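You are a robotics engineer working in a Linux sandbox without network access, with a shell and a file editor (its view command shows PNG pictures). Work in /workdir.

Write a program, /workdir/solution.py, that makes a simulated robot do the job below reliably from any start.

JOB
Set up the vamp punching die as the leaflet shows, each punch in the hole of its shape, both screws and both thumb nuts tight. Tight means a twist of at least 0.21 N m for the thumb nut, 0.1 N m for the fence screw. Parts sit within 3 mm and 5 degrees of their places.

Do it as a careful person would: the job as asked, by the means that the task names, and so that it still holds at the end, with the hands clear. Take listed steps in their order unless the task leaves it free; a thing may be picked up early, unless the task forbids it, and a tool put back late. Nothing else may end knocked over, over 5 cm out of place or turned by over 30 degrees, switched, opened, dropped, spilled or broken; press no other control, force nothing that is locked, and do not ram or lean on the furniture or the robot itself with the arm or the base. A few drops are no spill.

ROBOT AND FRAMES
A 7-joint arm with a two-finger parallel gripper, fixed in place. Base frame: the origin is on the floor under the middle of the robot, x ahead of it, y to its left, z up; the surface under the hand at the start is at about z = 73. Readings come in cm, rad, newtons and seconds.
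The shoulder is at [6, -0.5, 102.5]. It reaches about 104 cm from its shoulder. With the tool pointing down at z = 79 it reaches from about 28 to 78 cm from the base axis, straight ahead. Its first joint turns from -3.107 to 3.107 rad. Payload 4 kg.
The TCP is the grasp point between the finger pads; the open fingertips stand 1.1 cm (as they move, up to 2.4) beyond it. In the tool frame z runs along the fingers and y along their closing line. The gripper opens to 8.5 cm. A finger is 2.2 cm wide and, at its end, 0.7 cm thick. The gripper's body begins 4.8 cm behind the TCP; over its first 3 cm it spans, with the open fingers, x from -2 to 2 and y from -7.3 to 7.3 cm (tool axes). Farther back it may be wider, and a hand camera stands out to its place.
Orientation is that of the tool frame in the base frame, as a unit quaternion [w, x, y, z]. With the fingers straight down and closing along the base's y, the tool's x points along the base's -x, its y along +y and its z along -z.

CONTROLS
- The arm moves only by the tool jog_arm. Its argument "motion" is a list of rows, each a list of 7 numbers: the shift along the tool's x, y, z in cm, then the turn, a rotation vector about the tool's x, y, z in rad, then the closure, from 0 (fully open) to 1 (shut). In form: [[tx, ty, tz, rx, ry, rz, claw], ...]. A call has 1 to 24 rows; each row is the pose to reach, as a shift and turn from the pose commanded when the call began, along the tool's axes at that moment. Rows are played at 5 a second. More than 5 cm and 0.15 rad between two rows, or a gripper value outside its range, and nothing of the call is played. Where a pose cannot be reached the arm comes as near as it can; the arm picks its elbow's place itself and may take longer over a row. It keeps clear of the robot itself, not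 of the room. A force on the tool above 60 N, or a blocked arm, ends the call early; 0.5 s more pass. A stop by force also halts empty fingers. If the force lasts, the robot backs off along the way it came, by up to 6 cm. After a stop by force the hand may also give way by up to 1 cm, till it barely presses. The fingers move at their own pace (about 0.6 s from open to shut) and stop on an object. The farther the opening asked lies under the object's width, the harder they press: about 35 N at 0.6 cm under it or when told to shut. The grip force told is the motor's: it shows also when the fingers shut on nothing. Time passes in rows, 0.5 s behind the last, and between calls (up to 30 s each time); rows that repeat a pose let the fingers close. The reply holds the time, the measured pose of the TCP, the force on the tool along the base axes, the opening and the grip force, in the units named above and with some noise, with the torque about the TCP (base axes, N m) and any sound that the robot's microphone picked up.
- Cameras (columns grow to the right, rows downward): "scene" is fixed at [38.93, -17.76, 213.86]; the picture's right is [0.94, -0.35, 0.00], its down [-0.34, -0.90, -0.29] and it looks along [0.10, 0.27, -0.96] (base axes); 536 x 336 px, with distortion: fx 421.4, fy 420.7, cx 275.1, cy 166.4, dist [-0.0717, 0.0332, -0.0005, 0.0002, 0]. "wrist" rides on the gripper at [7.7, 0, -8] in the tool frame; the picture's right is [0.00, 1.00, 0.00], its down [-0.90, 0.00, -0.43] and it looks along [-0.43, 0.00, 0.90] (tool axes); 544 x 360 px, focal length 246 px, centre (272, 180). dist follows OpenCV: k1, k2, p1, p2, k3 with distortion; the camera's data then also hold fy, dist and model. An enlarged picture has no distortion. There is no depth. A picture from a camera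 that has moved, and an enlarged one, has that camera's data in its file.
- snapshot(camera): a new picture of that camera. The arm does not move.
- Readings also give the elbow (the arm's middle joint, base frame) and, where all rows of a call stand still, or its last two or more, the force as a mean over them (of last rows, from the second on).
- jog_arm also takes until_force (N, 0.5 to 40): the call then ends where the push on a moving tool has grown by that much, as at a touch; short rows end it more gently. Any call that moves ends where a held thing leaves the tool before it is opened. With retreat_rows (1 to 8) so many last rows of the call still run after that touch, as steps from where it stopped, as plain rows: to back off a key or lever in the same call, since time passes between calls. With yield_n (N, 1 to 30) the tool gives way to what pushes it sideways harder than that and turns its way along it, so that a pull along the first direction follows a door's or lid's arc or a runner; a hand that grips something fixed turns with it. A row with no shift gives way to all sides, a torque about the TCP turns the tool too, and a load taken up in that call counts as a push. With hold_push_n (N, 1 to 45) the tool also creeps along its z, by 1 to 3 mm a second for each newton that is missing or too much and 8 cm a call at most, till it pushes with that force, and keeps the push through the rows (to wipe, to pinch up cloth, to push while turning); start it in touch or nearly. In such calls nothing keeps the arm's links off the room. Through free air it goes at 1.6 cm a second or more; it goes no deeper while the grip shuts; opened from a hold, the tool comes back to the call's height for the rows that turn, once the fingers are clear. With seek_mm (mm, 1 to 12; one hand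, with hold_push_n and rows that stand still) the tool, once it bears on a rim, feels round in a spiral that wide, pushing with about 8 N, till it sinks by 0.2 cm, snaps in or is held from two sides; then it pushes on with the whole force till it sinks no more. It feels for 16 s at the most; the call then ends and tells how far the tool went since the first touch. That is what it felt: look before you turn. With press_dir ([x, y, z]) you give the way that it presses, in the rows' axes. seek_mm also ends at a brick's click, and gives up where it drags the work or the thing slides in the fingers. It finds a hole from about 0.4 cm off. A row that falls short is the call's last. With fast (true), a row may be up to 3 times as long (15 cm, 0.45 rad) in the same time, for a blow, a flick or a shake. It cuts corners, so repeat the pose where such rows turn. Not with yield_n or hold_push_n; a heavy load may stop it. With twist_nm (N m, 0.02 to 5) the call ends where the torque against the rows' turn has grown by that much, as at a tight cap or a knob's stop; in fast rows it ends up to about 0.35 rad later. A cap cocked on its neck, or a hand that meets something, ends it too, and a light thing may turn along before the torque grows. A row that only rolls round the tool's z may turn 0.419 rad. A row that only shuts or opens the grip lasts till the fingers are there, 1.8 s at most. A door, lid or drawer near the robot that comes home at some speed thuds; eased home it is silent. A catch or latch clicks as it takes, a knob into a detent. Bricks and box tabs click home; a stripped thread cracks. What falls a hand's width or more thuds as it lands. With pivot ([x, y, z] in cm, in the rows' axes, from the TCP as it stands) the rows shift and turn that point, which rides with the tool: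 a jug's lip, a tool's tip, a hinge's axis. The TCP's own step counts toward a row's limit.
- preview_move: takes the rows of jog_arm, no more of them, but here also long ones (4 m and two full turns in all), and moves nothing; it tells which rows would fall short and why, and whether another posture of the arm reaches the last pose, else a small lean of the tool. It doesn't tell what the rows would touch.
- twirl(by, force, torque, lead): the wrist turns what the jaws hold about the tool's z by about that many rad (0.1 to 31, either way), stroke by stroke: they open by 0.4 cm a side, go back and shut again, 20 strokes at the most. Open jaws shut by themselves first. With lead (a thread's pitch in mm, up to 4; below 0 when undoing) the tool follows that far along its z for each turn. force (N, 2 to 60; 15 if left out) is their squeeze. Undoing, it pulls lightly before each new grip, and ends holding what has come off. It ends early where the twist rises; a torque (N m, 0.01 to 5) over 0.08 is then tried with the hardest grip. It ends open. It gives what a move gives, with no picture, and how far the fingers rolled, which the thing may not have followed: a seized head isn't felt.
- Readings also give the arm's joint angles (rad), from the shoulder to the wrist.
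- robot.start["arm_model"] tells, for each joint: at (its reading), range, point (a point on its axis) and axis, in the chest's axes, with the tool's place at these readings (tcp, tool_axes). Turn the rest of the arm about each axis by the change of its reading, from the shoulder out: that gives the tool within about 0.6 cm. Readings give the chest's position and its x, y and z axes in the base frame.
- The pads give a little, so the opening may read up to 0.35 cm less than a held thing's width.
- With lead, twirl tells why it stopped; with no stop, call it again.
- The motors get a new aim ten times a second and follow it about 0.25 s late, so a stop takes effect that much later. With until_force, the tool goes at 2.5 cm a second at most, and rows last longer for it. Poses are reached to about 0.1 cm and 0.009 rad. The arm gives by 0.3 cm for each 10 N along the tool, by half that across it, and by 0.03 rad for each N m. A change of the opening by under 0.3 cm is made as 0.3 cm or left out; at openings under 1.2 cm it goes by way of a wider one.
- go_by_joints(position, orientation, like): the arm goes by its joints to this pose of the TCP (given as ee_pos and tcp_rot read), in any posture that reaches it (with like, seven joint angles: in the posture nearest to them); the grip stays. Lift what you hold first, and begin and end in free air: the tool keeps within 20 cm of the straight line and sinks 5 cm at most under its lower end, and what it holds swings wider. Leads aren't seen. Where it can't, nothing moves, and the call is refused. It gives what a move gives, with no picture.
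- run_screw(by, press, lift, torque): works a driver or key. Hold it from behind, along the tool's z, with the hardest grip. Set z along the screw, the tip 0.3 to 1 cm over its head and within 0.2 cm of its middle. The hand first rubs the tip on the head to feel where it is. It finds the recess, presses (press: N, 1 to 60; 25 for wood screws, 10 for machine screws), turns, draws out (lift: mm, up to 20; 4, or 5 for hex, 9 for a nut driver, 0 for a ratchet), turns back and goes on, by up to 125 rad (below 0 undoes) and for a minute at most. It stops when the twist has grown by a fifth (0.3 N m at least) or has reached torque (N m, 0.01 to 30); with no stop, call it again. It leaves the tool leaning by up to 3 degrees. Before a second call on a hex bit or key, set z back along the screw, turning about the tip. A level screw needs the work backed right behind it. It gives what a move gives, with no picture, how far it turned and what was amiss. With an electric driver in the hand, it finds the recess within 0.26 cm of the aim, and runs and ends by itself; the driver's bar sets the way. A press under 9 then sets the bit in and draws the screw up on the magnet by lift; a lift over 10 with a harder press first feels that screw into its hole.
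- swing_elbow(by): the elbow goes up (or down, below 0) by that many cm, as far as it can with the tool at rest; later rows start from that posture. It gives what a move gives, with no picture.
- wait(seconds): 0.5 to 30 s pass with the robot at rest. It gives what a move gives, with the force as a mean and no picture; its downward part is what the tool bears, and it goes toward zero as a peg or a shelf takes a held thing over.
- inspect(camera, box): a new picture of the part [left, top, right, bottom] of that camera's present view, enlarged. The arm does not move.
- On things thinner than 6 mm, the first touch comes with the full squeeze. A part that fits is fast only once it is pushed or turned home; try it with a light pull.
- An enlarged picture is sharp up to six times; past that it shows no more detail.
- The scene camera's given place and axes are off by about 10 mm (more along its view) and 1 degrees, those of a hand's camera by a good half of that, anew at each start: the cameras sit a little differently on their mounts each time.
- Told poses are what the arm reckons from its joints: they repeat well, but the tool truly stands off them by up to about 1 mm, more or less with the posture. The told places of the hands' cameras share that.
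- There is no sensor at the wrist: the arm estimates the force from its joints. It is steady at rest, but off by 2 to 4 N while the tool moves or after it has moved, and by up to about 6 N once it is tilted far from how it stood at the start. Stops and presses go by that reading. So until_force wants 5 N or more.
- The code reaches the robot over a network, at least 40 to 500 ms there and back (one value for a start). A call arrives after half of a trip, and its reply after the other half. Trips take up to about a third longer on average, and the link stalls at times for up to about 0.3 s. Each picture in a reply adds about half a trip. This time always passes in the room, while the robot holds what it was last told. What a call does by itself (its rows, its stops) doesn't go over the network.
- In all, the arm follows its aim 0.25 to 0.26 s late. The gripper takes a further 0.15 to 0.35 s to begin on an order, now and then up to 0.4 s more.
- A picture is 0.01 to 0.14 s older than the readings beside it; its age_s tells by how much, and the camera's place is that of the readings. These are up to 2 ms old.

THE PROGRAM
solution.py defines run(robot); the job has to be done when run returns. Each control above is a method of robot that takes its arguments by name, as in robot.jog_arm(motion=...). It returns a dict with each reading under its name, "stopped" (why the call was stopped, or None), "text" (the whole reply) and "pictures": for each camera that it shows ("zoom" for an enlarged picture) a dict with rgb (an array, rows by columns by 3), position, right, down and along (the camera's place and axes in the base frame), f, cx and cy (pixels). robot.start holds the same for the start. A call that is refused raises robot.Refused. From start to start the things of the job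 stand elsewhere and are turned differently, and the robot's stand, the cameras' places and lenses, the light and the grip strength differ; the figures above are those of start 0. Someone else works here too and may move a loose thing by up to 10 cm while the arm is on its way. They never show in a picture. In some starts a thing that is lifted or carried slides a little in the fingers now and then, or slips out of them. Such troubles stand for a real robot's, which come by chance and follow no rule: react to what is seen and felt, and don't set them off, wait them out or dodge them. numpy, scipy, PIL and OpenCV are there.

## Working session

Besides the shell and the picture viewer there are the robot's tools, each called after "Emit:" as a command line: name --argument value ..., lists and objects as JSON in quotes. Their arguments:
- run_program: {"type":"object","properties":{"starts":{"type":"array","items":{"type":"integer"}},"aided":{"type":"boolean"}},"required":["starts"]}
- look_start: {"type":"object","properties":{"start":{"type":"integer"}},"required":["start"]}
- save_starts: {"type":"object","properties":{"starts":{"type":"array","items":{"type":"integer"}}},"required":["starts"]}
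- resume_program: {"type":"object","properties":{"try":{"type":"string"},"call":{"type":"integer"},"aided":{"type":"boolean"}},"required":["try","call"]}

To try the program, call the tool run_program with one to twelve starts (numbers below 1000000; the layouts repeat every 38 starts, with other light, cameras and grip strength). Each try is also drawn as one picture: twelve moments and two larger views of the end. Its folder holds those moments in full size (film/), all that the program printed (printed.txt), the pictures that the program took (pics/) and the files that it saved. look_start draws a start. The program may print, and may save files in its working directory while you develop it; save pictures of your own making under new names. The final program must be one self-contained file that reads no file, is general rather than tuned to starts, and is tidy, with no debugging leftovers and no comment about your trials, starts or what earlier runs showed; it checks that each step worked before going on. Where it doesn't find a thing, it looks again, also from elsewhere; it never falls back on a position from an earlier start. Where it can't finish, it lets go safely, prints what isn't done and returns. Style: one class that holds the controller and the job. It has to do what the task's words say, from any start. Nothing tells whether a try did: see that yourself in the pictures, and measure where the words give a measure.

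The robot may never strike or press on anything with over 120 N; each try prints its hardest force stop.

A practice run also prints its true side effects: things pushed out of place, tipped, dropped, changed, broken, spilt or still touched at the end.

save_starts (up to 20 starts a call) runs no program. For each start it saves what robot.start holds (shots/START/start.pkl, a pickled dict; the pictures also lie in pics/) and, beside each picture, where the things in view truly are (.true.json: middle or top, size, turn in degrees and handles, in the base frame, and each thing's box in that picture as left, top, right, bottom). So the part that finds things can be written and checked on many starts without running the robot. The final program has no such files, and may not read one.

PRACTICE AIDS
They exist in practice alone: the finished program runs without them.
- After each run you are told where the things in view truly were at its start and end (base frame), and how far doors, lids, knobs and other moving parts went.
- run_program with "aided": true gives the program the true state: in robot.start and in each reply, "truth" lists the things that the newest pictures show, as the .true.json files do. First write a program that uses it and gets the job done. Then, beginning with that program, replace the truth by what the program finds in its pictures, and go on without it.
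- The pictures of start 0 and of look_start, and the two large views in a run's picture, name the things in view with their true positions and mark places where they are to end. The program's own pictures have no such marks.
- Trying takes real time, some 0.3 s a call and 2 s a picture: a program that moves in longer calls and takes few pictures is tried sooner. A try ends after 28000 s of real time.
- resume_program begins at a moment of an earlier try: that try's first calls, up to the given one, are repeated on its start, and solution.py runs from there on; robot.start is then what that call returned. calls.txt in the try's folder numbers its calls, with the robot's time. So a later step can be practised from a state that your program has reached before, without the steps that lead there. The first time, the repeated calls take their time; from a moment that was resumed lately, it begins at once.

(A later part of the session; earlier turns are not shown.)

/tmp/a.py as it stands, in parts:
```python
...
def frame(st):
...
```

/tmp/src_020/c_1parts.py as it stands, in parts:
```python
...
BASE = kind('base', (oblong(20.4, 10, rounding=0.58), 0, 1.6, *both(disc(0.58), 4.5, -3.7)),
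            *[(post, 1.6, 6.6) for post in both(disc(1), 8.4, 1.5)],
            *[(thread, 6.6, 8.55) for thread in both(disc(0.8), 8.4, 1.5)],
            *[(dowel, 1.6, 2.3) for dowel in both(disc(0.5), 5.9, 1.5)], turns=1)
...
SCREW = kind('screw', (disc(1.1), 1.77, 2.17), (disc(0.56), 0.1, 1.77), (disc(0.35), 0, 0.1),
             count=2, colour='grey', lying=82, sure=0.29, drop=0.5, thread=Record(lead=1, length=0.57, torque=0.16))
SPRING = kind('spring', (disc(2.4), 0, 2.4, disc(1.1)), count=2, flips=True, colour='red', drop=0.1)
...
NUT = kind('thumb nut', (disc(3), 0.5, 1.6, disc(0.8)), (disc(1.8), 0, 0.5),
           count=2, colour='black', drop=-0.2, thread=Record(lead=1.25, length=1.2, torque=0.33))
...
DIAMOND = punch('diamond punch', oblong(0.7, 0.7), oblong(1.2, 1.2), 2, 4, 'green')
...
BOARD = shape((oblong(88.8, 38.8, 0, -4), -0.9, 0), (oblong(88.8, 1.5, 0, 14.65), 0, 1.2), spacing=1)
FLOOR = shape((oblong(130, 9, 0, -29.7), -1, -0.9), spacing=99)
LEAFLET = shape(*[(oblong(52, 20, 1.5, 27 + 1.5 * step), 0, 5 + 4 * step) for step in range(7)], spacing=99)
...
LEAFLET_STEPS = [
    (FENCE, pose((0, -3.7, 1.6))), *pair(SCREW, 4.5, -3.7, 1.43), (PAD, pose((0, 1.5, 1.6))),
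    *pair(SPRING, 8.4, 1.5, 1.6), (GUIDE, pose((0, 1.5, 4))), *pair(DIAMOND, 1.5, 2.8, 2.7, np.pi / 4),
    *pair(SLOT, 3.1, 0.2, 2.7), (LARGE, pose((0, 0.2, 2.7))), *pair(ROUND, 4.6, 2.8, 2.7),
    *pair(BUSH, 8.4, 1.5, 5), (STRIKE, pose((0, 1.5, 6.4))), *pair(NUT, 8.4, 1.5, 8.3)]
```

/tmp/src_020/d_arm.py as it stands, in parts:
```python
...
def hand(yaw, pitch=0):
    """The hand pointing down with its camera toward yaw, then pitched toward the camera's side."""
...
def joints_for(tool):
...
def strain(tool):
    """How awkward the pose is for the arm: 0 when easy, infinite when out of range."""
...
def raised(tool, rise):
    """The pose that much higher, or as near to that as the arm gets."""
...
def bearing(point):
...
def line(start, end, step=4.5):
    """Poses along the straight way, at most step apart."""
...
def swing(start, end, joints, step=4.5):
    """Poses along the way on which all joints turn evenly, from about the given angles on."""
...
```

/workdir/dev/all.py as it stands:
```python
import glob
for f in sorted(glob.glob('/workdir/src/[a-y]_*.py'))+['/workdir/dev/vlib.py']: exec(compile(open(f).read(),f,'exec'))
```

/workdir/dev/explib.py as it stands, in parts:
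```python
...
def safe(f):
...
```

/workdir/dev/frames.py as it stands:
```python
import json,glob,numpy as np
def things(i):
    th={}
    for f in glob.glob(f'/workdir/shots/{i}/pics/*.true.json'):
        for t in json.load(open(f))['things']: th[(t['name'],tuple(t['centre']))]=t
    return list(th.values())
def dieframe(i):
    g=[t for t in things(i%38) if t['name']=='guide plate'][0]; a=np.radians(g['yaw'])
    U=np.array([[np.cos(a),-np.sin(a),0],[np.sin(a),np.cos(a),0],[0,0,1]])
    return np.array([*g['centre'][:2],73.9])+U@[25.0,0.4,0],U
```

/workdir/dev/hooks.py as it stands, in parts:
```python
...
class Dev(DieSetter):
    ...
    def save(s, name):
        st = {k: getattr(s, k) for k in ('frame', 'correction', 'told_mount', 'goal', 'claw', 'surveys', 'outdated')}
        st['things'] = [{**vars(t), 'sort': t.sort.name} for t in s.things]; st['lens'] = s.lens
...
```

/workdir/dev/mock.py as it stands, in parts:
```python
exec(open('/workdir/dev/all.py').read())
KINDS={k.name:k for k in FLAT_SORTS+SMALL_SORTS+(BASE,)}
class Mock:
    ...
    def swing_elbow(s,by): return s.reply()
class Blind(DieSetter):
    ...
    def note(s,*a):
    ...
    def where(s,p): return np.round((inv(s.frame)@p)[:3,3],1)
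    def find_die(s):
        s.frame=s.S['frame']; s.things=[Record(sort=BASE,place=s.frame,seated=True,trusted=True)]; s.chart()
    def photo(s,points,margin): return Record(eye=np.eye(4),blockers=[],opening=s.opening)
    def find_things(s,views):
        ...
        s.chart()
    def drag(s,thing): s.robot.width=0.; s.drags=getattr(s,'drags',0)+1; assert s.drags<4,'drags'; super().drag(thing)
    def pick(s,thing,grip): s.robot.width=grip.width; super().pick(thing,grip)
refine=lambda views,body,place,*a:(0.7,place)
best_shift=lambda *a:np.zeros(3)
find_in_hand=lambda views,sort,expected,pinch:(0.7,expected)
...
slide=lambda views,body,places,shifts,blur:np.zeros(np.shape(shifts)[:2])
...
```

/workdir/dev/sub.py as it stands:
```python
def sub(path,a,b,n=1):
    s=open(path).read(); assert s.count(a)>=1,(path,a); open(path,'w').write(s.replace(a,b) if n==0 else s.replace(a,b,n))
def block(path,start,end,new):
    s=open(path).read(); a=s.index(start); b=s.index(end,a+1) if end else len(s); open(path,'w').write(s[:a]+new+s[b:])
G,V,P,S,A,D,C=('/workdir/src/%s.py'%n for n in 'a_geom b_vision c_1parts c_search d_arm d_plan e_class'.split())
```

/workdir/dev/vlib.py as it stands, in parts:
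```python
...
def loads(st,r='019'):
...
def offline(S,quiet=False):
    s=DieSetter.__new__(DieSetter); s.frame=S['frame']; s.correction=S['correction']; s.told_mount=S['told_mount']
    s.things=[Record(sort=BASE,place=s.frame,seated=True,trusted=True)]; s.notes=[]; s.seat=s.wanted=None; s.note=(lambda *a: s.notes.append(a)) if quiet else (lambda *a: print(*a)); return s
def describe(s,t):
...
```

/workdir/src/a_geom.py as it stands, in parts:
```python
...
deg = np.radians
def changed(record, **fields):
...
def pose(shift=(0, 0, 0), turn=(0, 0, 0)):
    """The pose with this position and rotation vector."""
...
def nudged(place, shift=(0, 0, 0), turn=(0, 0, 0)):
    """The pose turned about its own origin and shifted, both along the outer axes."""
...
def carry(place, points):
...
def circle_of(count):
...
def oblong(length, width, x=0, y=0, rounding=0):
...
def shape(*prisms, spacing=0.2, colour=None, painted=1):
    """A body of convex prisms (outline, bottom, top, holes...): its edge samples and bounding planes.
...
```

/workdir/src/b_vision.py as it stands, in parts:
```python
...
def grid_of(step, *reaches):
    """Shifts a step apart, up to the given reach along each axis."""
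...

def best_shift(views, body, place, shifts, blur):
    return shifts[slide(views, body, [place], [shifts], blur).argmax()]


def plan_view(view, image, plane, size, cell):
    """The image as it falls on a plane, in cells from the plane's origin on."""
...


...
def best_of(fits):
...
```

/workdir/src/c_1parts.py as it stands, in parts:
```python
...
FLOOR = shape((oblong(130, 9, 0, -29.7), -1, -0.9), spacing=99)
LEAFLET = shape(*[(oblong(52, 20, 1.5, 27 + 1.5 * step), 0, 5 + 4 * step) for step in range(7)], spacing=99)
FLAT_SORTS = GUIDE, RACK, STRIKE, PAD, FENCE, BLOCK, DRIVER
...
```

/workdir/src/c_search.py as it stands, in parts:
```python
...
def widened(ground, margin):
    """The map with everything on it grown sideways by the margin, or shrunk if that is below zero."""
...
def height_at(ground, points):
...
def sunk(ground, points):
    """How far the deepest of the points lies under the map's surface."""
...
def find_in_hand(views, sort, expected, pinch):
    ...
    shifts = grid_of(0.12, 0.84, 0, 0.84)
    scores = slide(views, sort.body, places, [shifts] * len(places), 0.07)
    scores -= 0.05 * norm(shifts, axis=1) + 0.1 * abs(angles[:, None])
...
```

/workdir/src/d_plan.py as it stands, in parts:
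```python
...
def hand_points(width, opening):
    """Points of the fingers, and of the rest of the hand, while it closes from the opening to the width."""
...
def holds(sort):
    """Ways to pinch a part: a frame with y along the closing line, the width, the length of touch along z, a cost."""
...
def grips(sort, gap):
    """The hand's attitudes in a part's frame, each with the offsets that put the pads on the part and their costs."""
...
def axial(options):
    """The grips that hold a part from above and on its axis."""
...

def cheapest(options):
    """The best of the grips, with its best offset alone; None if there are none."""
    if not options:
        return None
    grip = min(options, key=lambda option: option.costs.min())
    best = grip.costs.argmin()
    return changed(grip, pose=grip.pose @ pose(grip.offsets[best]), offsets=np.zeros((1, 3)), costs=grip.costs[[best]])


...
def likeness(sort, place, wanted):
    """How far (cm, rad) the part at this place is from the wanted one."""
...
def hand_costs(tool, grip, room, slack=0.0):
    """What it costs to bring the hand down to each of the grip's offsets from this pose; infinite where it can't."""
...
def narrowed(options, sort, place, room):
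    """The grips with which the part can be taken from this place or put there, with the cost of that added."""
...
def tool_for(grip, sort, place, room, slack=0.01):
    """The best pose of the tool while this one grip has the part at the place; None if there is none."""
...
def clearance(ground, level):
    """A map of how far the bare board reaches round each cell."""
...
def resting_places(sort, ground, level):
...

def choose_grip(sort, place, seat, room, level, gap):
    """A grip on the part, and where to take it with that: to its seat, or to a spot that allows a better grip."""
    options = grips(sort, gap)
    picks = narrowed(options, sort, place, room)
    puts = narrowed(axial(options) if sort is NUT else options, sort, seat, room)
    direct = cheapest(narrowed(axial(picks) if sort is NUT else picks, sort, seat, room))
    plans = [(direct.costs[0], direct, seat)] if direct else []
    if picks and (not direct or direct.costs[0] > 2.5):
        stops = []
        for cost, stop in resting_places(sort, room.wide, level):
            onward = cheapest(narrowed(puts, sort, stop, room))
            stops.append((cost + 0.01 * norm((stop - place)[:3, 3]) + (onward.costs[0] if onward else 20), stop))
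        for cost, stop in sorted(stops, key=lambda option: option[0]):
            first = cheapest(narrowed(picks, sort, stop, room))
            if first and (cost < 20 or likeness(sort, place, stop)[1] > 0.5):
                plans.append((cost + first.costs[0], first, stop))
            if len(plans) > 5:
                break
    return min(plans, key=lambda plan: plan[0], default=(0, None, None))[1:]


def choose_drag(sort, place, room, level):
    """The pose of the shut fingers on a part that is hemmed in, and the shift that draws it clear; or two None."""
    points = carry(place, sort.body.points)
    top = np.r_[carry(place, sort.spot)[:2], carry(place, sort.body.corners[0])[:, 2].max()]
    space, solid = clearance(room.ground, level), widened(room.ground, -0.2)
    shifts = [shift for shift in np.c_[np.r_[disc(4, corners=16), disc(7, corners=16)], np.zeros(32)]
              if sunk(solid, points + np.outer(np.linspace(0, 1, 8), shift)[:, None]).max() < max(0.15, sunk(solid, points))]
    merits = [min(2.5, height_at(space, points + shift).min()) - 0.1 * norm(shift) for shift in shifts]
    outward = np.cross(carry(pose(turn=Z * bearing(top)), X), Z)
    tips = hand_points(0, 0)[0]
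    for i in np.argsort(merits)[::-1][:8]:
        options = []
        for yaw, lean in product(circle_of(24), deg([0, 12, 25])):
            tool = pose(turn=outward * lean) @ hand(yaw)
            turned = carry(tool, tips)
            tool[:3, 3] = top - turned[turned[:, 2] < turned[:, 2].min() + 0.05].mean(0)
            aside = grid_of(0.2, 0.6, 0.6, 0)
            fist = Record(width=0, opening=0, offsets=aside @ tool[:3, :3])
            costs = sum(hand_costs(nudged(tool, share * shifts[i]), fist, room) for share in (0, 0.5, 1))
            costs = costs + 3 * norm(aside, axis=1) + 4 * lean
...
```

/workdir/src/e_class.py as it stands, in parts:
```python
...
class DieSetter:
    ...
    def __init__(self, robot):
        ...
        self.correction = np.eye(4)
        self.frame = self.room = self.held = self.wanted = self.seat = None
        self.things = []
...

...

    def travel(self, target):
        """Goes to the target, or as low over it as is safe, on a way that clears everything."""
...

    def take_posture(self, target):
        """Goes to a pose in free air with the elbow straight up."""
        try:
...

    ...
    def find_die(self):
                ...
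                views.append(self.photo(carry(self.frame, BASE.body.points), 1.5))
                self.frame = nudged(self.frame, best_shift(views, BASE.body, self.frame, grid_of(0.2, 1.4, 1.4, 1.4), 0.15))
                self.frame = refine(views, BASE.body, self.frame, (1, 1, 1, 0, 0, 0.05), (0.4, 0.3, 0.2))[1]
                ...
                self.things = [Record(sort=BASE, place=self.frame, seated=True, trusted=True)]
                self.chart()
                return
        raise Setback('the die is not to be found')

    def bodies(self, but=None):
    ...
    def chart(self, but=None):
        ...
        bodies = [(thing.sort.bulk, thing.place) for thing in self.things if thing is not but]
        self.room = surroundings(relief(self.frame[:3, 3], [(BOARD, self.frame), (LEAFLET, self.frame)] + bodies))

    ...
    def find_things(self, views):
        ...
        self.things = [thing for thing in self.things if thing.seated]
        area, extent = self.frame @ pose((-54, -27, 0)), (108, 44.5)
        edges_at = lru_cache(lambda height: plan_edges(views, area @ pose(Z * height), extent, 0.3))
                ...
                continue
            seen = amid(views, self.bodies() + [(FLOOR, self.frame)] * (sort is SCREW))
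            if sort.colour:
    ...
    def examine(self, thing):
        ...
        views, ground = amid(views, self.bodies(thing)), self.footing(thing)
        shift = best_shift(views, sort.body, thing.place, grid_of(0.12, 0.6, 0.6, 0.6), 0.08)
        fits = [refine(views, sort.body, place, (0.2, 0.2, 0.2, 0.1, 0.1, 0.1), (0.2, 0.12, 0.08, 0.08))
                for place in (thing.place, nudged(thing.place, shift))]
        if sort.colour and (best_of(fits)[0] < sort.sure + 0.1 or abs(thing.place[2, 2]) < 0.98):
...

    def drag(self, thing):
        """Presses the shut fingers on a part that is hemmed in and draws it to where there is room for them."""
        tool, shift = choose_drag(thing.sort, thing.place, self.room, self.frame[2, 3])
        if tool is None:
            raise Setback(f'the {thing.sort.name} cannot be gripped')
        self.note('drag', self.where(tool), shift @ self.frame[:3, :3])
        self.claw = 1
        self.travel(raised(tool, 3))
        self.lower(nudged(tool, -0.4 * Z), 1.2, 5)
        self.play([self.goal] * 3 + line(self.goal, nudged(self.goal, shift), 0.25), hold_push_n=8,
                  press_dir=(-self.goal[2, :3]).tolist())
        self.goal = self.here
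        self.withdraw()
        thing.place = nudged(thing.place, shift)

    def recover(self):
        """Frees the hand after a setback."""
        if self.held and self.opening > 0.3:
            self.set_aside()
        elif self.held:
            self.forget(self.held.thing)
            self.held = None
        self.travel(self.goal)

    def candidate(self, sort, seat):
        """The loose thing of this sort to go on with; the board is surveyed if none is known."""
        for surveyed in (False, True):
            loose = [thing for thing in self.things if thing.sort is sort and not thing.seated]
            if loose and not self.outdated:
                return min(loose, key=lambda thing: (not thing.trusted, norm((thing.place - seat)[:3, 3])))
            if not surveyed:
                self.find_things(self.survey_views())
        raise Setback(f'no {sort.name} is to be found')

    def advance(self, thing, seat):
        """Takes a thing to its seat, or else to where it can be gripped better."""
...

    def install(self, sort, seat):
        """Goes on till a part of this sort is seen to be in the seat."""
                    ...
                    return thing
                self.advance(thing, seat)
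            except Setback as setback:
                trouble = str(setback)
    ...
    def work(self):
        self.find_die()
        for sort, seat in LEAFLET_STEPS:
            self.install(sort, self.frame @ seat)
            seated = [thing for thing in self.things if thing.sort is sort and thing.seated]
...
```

View /workdir/m0.png

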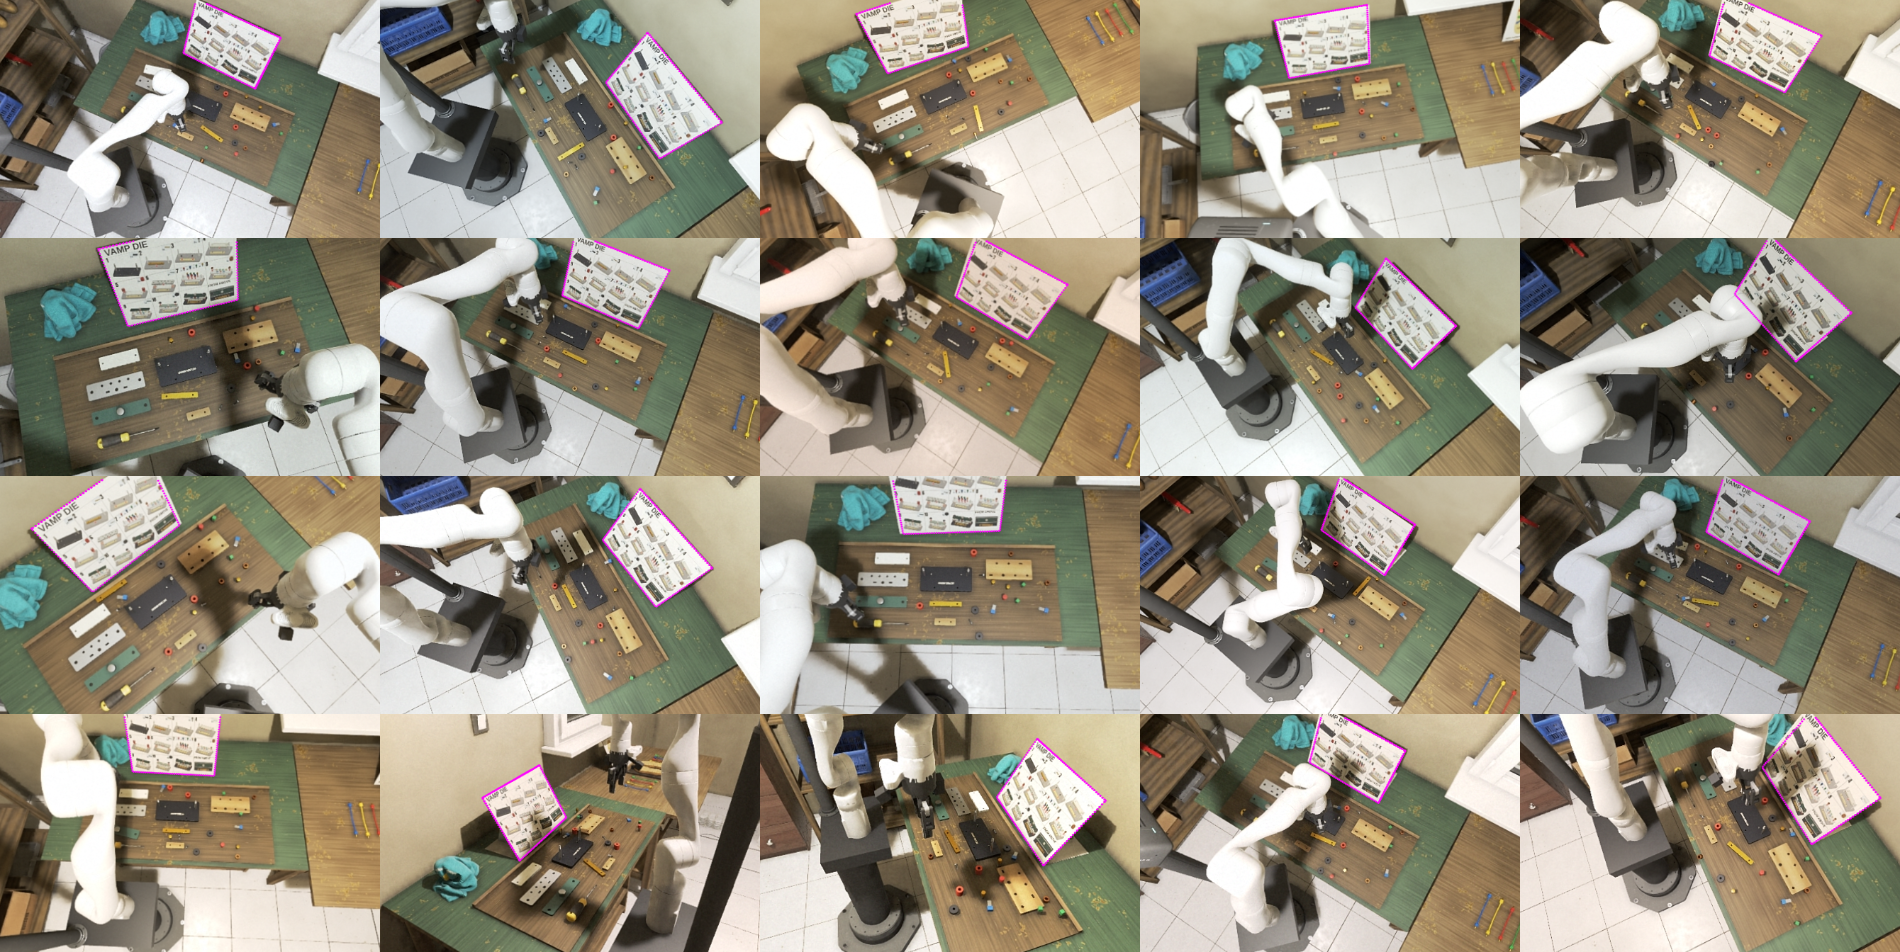

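```bash
cd /workdir; export OPENBLAS_NUM_THREADS=1; python3 - <<'E'
exec(open('/workdir/dev/sub.py').read())
block(P,"LEAFLET = ","FLAT_SORTS","""LEAFLET = shape((oblong(41.8, 30.4, 0, 15.2), -0.1, 0), spacing=1)
STAND = shape((oblong(43, 32, 0, 15.2), -3, 0.5), spacing=99)
BACKDROP = shape(*[(oblong(90, 20, 0, 28 + 2.3 * step), 0, 4 + 4 * step) for step in range(7)], spacing=99)
""")
block(V,"def best_shift(","def plan_view(",'''def best_pose(views, body, places, shifts, blur, costs=0):
    scores = slide(views, body, places, [shifts] * len(places), blur) - costs
    place, shift = np.unravel_index(scores.argmax(), scores.shape)
    return nudged(places[place], shifts[shift])


''')
block(S,"    scores = slide(views, sort.body, places, [shifts] * len(places), 0.07)",None,'''    likeliest = best_pose(views, sort.body, places, shifts, 0.07, 0.05 * norm(shifts, axis=1) + 0.1 * abs(angles[:, None]))
    kept, slipped = (refine(views, sort.body, place, (0.1, 0.03, 0.05, 0.01, 0.05, 0.01), (0.15, 0.1, 0.08))
                     for place in (expected, likeliest))
    return slipped if slipped[0] > kept[0] + 0.08 else kept
''')
sub(C,"self.frame = nudged(self.frame, best_shift(views, BASE.body, self.frame, grid_of(0.2, 1.4, 1.4, 1.4), 0.15))","self.frame = best_pose(views, BASE.body, [self.frame], grid_of(0.2, 1.4, 1.4, 1.4), 0.15)")
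sub(C,"shift = best_shift(views, sort.body, thing.place, grid_of(0.12, 0.6, 0.6, 0.6), 0.08)","shifted = best_pose(views, sort.body, [thing.place], grid_of(0.12, 0.6, 0.6, 0.6), 0.08)")
sub(C,"for place in (thing.place, nudged(thing.place, shift))]","for place in (thing.place, shifted)]")
sub(C,'''                self.chart()
                return
        raise Setback('the die is not to be found')
''','''                self.backdrop = BACKDROP, self.frame
                self.chart()
                return
        raise Setback('the die is not to be found')

    def find_leaflet(self):
        """Finds the leaflet's stand. Till then the hand keeps away from all that is behind the board's rail."""
        places = [self.frame @ pose((0, 21, -0.9), Z * turn) @ pose(turn=X * deg(60)) for turn in deg(np.arange(-24, 25, 2))]
        shifts = grid_of(0.7, 21, 7, 0) @ self.frame[:3, :3].T
        for lean in deg([38, 25]):
            self.travel(self.viewpoint(carry(self.frame, (0, 25, 8)), self.heading, 46, self.frame[:3, 0] * lean))
            views = [self.photo(carry(places[12], LEAFLET.points), 12)]
            support, place = refine(views, LEAFLET, best_pose(views, LEAFLET, places, shifts, 0.5),
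                                    (1, 1, 0.3, 0.03, 0.03, 0.05), (1.5, 1, 0.7, 0.5))
            self.note('leaflet', support, self.where(place))
            if support > 0.5:
                self.backdrop = STAND, place
                return self.chart()
''')
sub(C,"[(BOARD, self.frame), (LEAFLET, self.frame)] + bodies","[(BOARD, self.frame), self.backdrop] + bodies")
sub(C,"self.frame = self.room = self.held =","self.frame = self.backdrop = self.room = self.held =")
sub(C,"        self.find_die()\n","        self.find_die()\n        self.find_leaflet()\n")
sub(C,"(108, 44.5)","(108, 46)")
sub(C,"self.bodies() + [(FLOOR, self.frame)] * (sort is SCREW))","self.bodies() + [self.backdrop] + [(FLOOR, self.frame)] * (sort is SCREW))")
block(C,"    def travel(self","    def take_posture(",'''    def route(self, start, target, joints):
        """Poses along a way that clears everything, up from the start and down to the target; None if there is none."""
        ends = raised(start, self.lack(start)), target
        for _ in range(20):
            way = swing(*ends, joints)
            lacking = max(map(self.lack, way))
            if lacking < 0.3:
                up = line(start, ends[0]) + [ends[0]] if ends[0] is not start else []
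                down = [ends[1]] + line(ends[1], target) if ends[1] is not target else []
                return up + way + down
            level = min(end[2, 3] for end in ends) + lacking + 0.5
            ends = [raised(end, level - end[2, 3]) for end in ends]
        return None

    def travel(self, target):
        """Goes to the target, or as low over it as is safe."""
        way = self.route(self.goal, raised(target, self.lack(target)), self.joints)
        if way is None:
            raise Setback('the way is not free')
        self.move(way)
        if abs(self.joints[2]) > 0.6:
            self.read(self.robot.swing_elbow(by=30))

''')
# ---- drag / neighbours
block(D,"def choose_grip(",None,'''def choose_grip(sort, place, seat, room, level, gap):
    """A grip on the part, and where to take it with that: to its seat, or to a spot that allows a better grip.

    Without a seat the part only has to go to a free spot. Returns two None if it cannot be gripped.
    """
    options = grips(sort, gap)
    picks = narrowed(options, sort, place, room)
    puts, direct = options, None
    if picks and seat is not None:
        puts = narrowed(axial(options) if sort is NUT else options, sort, seat, room)
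        direct = cheapest(narrowed(axial(picks) if sort is NUT else picks, sort, seat, room))
    plans = [(direct.costs[0], direct, seat)] if direct else []
    if picks and (not direct or direct.costs[0] > 2.5):
        stops = []
        for cost, stop in resting_places(sort, room.wide, level):
            onward = cheapest(narrowed(puts, sort, stop, room))
            stops.append((cost + 0.01 * norm((stop - place)[:3, 3]) + (onward.costs[0] if onward else 20), stop))
        for cost, stop in sorted(stops, key=lambda option: option[0]):
            first = cheapest(narrowed(picks, sort, stop, room))
            if first and (cost < 20 or likeness(sort, place, stop)[1] > 0.5):
                plans.append((cost + first.costs[0], first, stop))
            if len(plans) > 5:
                break
    return min(plans, key=lambda plan: plan[0], default=(0, None, None))[1:]


def ways_out(sort, place, room, level):
    """Shifts over the board that give the fingers room beside a part that is hemmed in; the best first."""
    points, space, solid = carry(place, sort.body.points), clearance(room.ground, level), widened(room.ground, -0.2)
    pinches = np.array([carry(place @ frame, [(x, side * (width / 2 + 0.6), 0) for x in (-0.7, 0, 0.7) for side in (-1, 1)])
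                        for frame, width, *_ in holds(sort) if abs((place @ frame)[2, 1]) < 0.4 or not sort.turns])
    options = []
    for shift in grid_of(0.5, 4, 4, 0):
        swept = points + np.outer(np.linspace(0, 1, 8), shift)[:, None]
        if sunk(solid, swept).max() < max(0.15, sunk(solid, points) + 0.01):
            free = height_at(space, pinches + shift).min(1).max()
            options.append((min(free, 2) + 0.5 * min(height_at(space, points + shift).min(), 1) - 0.15 * norm(shift), shift))
    return [shift for _, shift in sorted(options, key=lambda option: -option[0])[:12]]


def choose_drag(sort, place, room, level):
    """The pose of the shut fingers on a part that is hemmed in, and the shift that draws it clear; or two None."""
    if sort.body.top > 2 and abs(place[2, 2]) > 0.7:
        return None, None
    top = np.r_[carry(place, sort.spot)[:2], carry(place, sort.body.corners[0])[:, 2].max()]
    outward = np.cross(carry(pose(turn=Z * bearing(top)), X), Z)
    tips, aside, pinches = hand_points(0, 0)[0], grid_of(0.2, 0.6, 0.6, 0), grips(sort, 0.25)
    for shift in ways_out(sort, place, room, level):
        options = []
        for yaw, lean in product(circle_of(24), deg([0, 12, 25])):
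            tool = pose(turn=outward * lean) @ hand(yaw)
            turned = carry(tool, tips)
            tool[:3, 3] = top - turned[turned[:, 2] < turned[:, 2].min() + 0.05].mean(0)
            fist = Record(width=0, opening=0, offsets=aside @ tool[:3, :3])
            costs = sum(hand_costs(nudged(tool, share * shift), fist, room) for share in (0, 0.5, 1))
            costs = costs + 3 * norm(aside, axis=1) + 4 * lean
            options.append((-costs.min(), nudged(tool, aside[costs.argmin()])))
        merit, tool = best_of(options)
        if merit > -np.inf and narrowed(pinches, sort, nudged(place, shift), room):
            return tool, shift
    return None, None
''')
block(C,"    def drag(self","    def recover(",'''    def drag(self, thing):
        """Presses the shut fingers on a part and draws it to where there is room for them. Returns whether it could."""
        tool, shift = choose_drag(thing.sort, thing.place, self.room, self.frame[2, 3])
        if tool is None:
            return False
        self.note('drag', self.where(tool), shift @ self.frame[:3, :3])
        self.claw = 1
        self.travel(raised(tool, 3))
        self.lower(nudged(tool, -0.4 * Z), 1.2, 5)
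        self.play([self.goal] * 3 + line(self.goal, nudged(self.goal, shift), 0.25), hold_push_n=8,
                  press_dir=(-self.goal[2, :3]).tolist())
        self.goal = self.here
        self.withdraw()
        thing.place = nudged(thing.place, shift)
        return True

    def clear_neighbour(self, thing):
        """Takes the nearest loose part away from a thing. Returns whether it could."""
        def distance(other):
            ends = [carry(one.place, one.sort.body.points[::4]) for one in (thing, other)]
            return norm(ends[0][:, None] - ends[1], axis=2).min()

        parts = [other for other in self.things if other is not thing and not other.seated and other.sort.name in PART_NAMES]
        for other in sorted(parts, key=distance):
            if distance(other) < 6:
                self.note('neighbour', other.sort.name)
                self.examine(other)
                if self.shift(other, None):
                    self.examine(other)
                    return True
        return False

''')
block(C,"    def advance(self","    def install(",'''    def shift(self, thing, seat):
        """Takes a thing to its seat, or else to where it can be gripped better. Returns whether it could."""
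        self.chart(but=thing)
        for gap in (0.35, 0.17):
            grip, place = choose_grip(thing.sort, thing.place, seat, self.room, self.frame[2, 3], gap)
            if grip:
                self.note('plan', thing.sort.name, grip.costs, grip.width, gap, 'seat' if place is seat else self.where(place))
                self.pick(thing, grip)
                self.put(place, place is seat)
                self.release()
                return True
        return False

''')
sub(C,"                self.advance(thing, seat)\n","""                if not (self.shift(thing, nudged(seat, Z * sort.drop)) or self.drag(thing) or self.clear_neighbour(thing)):
                    raise Setback(f'the {sort.name} cannot be gripped')
""")
open(P,'a').write("PART_NAMES = {sort.name for sort, _ in LEAFLET_STEPS}\n")
M='/workdir/dev/mock.py'
sub(M,"best_shift=lambda *a:np.zeros(3)","best_pose=lambda views,body,places,*a:places[len(places)//2]")
sub(M,"seated=True,trusted=True)]; s.chart()","""seated=True,trusted=True)]; s.backdrop=BACKDROP,s.frame; s.chart()
    def find_leaflet(s):
        super().find_leaflet(); s.backdrop=STAND,s.frame@pose((3,19.5,-.9))@pose(turn=X*deg(60)); s.chart()""")
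sub(M,"super().drag(thing)","return super().drag(thing)")
sub('/workdir/dev/vlib.py',"s.notes=[];","s.notes=[]; s.backdrop=STAND,s.frame@pose((3,22,-.9))@pose(turn=X*deg(60));")
sub('/workdir/dev/hooks.py',"'surveys', 'outdated')}","'surveys', 'outdated')}; st['backdrop'] = s.backdrop")
E
(timeout 570 python3 dev/mock.py 10,19,2 > /tmp/c0.txt 2>&1 &) ; timeout 570 python3 dev/mock.py 11,9,16 | cut -c1-230; sleep 5; cut -c1-230 /tmp/c0.txt
```

```text
   drag [14.2  5.7  3.6] [-1.062 -0.351 -0.   ]
11 calls 367 time 918 cpu 135
9 calls 357 time 886 cpu 134
   !! spring ['install', 'examine', 'travel'] {'hit': (6.56, array([-12.2,  13.8,   2.4]))}
   !! spring ['install', 'examine', 'travel'] {'hit': (3.44, array([-12. ,  15. ,   6.4]))}
   !! diamond punch ['install', 'examine', 'travel'] {'hit': (3.65, array([-4.3, 12.3,  2.4]))}
   !! diamond punch ['install', 'examine', 'travel'] {'hit': (3.65, array([-4.3, 12.3,  2.4]))}
   !! diamond punch ['install', 'examine', 'travel'] {'hit': (0.67, array([-4. , 13.3,  6.1]))}
   !! diamond punch ['install', 'examine', 'travel'] {'hit': (1.77, array([16.2,  2.2,  2.4]))}
16 calls 375 time 1052 cpu 111
   drag [-10.1  13.6   3.7] [ 1.417 -2.119  0.   ]
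Traceback (most recent call last):
  File "/workdir/dev/mock.py", line 57, in <module>
    try: s.work()
         ~~~~~~^^
  File "/workdir/src/e_class.py", line 502, in work
    self.install(sort, self.frame @ seat)
    ~~~~~~~~~~~~^^^^^^^^^^^^^^^^^^^^^^^^^
  File "/workdir/src/e_class.py", line 470, in install
    if not (self.shift(thing, nudged(seat, Z * sort.drop)) or self.drag(thing) or self.clear_neighbour(thing)):
            ~~~~~~~~~~^^^^^^^^^^^^^^^^^^^^^^^^^^^^^^^^^^^^
  File "/workdir/src/e_class.py", line 452, in shift
    self.pick(thing, grip)
    ~~~~~~~~~^^^^^^^^^^^^^
  File "/workdir/dev/mock.py", line 48, in pick
    def pick(s,thing,grip): s.robot.width=grip.width; super().pick(thing,grip)
                                                      ~~~~~~~~~~~~^^^^^^^^^^^^
  File "/workdir/src/e_class.py", line 320, in pick
    self.travel(raised(tool, 4.5))
                ~~~~~~^^^^^^^^^^^
  File "/workdir/src/d_arm.py", line 54, in raised
    joints = joints_for(nudged(tool, Z * rise))
                        ~~~~~~^^^^^^^^^^^^^^^^
  File "/workdir/src/a_geom.py", line 36, in nudged
    result = pose(turn=turn) @ place
             ~~~~~~~~~~~~~~~~^~~~~~~
ValueError: matmul: Input operand 1 does not have enough dimensions (has 0, gufunc core with signature (n?,k),(k,m?)->(n?,m?) requires 1)
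```

```bash
cd /workdir; export OPENBLAS_NUM_THREADS=1; cat > /tmp/a.py <<'E'
__name__='x'
exec(open('/workdir/dev/mock.py').read())
st=16; r=Mock(st); s=Blind(r); s.st=st; s.S=loads(st)[0]; r.me=s
s.find_die(); s.find_leaflet(); s.find_things(None)
old=s.viewpoint
def vp(*a):
    t=old(*a); print('vp',s.where(t),'lack %.1f strain %.2f'%(s.lack(t),strain(t)),joints_for(t),'raised',s.where(raised(t,s.lack(t))),'%.1f'%s.lack(raised(t,s.lack(t)))); return t
s.viewpoint=vp
for t in s.things:
    if t.sort in (SPRING,DIAMOND) if False else t.sort.name in('spring','diamond punch'): print(t.sort.name,s.where(t.place)); s.examine(t)
E
python3 /tmp/a.py | cut -c1-220
```

```text
spring [14.6  7.5  2.4]
vp [-10.1  49.7 -13.8] lack 17.8 strain inf [-0.064  1.635  0.     0.2    0.114  1.89  -0.34 ] raised [-12.2  13.8   2.4] 12.3
   !! None ['<module>', 'examine', 'travel'] {'hit': (6.56, array([-12.2,  13.8,   2.4]))}
vp [-4.7 32.5 41.4] lack -10.1 strain 0.01 [-0.255  0.665  0.     0.829 -0.205  0.926 -0.22 ] raised [-4.7 32.5 41.4] -10.1
   !! None ['<module>', 'examine', 'travel'] {'hit': (3.44, array([-12. ,  15. ,   6.4]))}
spring [ 12.7 -15.2   0. ]
vp [-5.4 27.4 22.9] lack 7.1 strain 0.05 [ 0.199  1.029  0.     1.017  1.221  1.279 -1.698] raised [-5.4 27.4 30. ] -0.0
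vp [10.1 22.6 35.5] lack -16.4 strain 0.01 [-0.529  0.773  0.     0.665 -0.275  1.304 -0.315] raised [10.1 22.6 35.5] -16.4
diamond punch [24.6 11.1 -0. ]
vp [  3.9  55.3 -13.2] lack 17.1 strain inf [-0.192  1.62   0.     0.2    0.136  1.9   -0.302] raised [-4.3 12.3  2.4] 9.4
   !! None ['<module>', 'examine', 'travel'] {'hit': (3.65, array([-4.3, 12.3,  2.4]))}
vp [ 5.4 34.9 42.8] lack -11.6 strain 0.01 [-0.364  0.774  0.     0.631 -0.194  0.936 -0.197] raised [ 5.4 34.9 42.8] -11.6
   !! None ['<module>', 'examine', 'travel'] {'hit': (0.67, array([-4. , 13.3,  6.1]))}
diamond punch [ 35.  -17.9   0. ]
vp [ 35.7  30.9 -13.2] lack 17.1 strain inf [-0.599  1.631  0.     0.2    0.111  1.895 -0.346] raised [16.2  2.2  2.4] 4.8
   !! None ['<module>', 'examine', 'travel'] {'hit': (1.84, array([16.2,  2.2,  2.4]))}
vp [31.4 13.4 42.1] lack -35.1 strain 0.01 [-0.788  0.626  0.     0.879 -0.2    0.914 -0.227] raised [31.4 13.4 42.1] -35.1
```

```bash
cd /workdir; export OPENBLAS_NUM_THREADS=1; python3 - <<'E'
exec(open('/workdir/dev/sub.py').read())
M='/workdir/dev/mock.py'
sub(M,"s.frame=s.S['frame'];","s.frame=s.S['frame']; s.told_mount=s.S['told_mount']; s.correction=s.S['correction'];")
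sub(C,'''        way = self.route(self.goal, raised(target, self.lack(target)), self.joints)
        if way is None:
''','''        target = raised(target, self.lack(target))
        way = self.route(self.goal, target, self.joints)
        if way is None or self.lack(target) > 1:
''')
sub(D,'''def cheapest(options):
    """The best of the grips, with its best offset alone; None if there are none."""
    if not options:
        return None
    grip = min(options, key=lambda option: option.costs.min())
    best = grip.costs.argmin()
    return changed(grip, pose=grip.pose @ pose(grip.offsets[best]), offsets=np.zeros((1, 3)), costs=grip.costs[[best]])
''','''def cheapest(options, works=bool):
    """The best of the grips that works, with its best offset alone; None if there is none."""
    for grip in sorted(options, key=lambda option: option.costs.min()):
        best = grip.costs.argmin()
        grip = changed(grip, pose=grip.pose @ pose(grip.offsets[best]), offsets=np.zeros((1, 3)), costs=grip.costs[[best]])
        if works(grip):
            return grip
    return None
''')
sub(D,'''    options = grips(sort, gap)
    picks = narrowed(options, sort, place, room)
''','''    def best_for(choices, target):
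        return cheapest(narrowed(choices, sort, target, room),
                        lambda grip: all(tool_for(grip, sort, end, room) is not None for end in (place, target)))

    options = grips(sort, gap)
    picks = narrowed(options, sort, place, room)
''')
sub(D,"direct = cheapest(narrowed(axial(picks) if sort is NUT else picks, sort, seat, room))","direct = best_for(axial(picks) if sort is NUT else picks, seat)")
sub(D,"first = cheapest(narrowed(picks, sort, stop, room))","first = best_for(picks, stop)")
E
(timeout 570 python3 dev/mock.py 10,19,2 > /tmp/c0.txt 2>&1 &) ; timeout 570 python3 dev/mock.py 16,13,0 | cut -c1-230; sleep 20; cut -c1-230 /tmp/c0.txt
```

```text
16 calls 360 time 904 cpu 175
13 calls 369 time 927 cpu 117
0 calls 334 time 844 cpu 148
   drag [-10.1  13.6   3.7] [ 1.417 -2.119  0.   ]
10 calls 366 time 916 cpu 169
   !! slot punch ['install', 'shift', 'put'] {'limit': array([-0.453,  0.582,  0.   ,  2.467, -2.627,  0.572,  3.067])}
   !! slot punch ['work', 'install', 'shift'] {'limit': array([-0.453,  0.582,  0.   ,  2.467, -2.627,  0.572,  3.067])}
19 calls 352 time 883 cpu 116
2 calls 318 time 806 cpu 155
```

```bash
cd /workdir; wc -l src/*.py dev/hooks.py dev/run_main.py; cat src/build.sh; cat dev/run_main.py; cat dev/hooks.py
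```

```text
  141 src/a_geom.py
  297 src/b_vision.py
   76 src/c_1parts.py
  143 src/c_search.py
  105 src/d_arm.py
  241 src/d_plan.py
  507 src/e_class.py
   37 dev/hooks.py
   13 dev/run_main.py
 1560 total
#!/bin/sh
# usage: build.sh [dev run file]
cd /workdir
if [ -n "$1" ]; then cat src/[a-y]_*.py dev/hooks.py $1 > solution.py; else cat src/[a-z]_*.py | grep -v '^ *self\.note(' > solution.py; fi
import traceback
class Run(Dev):
    twirls = (NUT,)
    def install(s, sort, seat):
        r = super().install(sort, seat); s.save(str(sum(t.seated for t in s.things) - 1)); return r
    def find_things(s, views):
        super().find_things(views); s.note([t.sort.name[:5] + '?' * (not t.trusted) + s.where(t.place) for t in s.things if t.sort is SCREW or not t.trusted]); s.save('s%d' % s.surveys)
    def tighten(s, thing):
        if any(thing.sort is k for k in s.twirls): super().tighten(thing)
def run(robot):
    s = Run(robot)
    try: s.work()
    except Exception: s.note(traceback.format_exc()); print('stopped early')


# ======== development hooks
import pickle, time
np.set_printoptions(precision=3, suppress=True, linewidth=200)
class Spy:
    def __init__(s, robot): s.r = robot; s.calls = 0; s.time = robot.start['time_s']; s.f = open('calls.log', 'w'); s.truth = robot.start.get('truth')
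    def __getattr__(s, name):
        a = getattr(s.r, name)
        if name in ('start', 'Refused'): return a
        def call(**kw):
            s.calls += 1
            try: r = a(**kw)
            except s.r.Refused as e: print(s.calls, name, kw, 'REFUSED', e, file=s.f, flush=True); raise
            s.time = r.get('time_s', s.time)
            if name != 'inspect': print(s.calls, name, len(kw.get('motion', [])), {k: v for k, v in kw.items() if k != 'motion'}, r['text'].replace('\n', ' | ')[:900], file=s.f, flush=True)
            return r
        return call
class Dev(DieSetter):
    def __init__(s, robot):
        s.log = open('log.txt', 'w'); s.shots = []; s.t0 = time.time()
        if 'wrist' not in robot.start.get('pictures', {}): robot.start['pictures'] = robot.snapshot(camera='wrist')['pictures']
        super().__init__(Spy(robot))
    def note(s, *a): print('[%d t%.0f r%.0f c%.0f]' % (s.robot.calls, s.robot.time, time.time() - s.t0, time.process_time()), *a, file=s.log, flush=True)
    def photo(s, *a, **k):
        v = super().photo(*a, **k); v.n = len(s.shots); s.shots.append(0); print('   v%d' % v.n, file=s.log, end='')
        pickle.dump(vars(v), open('v%03d.pkl' % v.n, 'wb')); return v
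    def where(s, place):
        D = inv(s.frame) @ place
        return '[%.2f %.2f %.2f t%.0f h%.1f]' % (*D[:3, 3], np.degrees(np.arccos(np.clip(abs(D[2, 2]), -1, 1))), np.degrees(np.arctan2(D[1, 0], D[0, 0])))
    def save(s, name):
        st = {k: getattr(s, k) for k in ('frame', 'correction', 'told_mount', 'goal', 'claw', 'surveys', 'outdated')}; st['backdrop'] = s.backdrop
        st['things'] = [{**vars(t), 'sort': t.sort.name} for t in s.things]; st['lens'] = s.lens
        pickle.dump(st, open('state_%s.pkl' % name, 'wb')); s.note('STATE', name, 'call', s.robot.calls)
    def load(s, path):
        st = pickle.load(open(path, 'rb')); kinds = {k.name: k for k in FLAT_SORTS + SMALL_SORTS + (BASE,)}
        st['things'] = [Record(**{**t, 'sort': kinds[t['sort']]}) for t in st['things']]; vars(s).update(st); s.chart()
```

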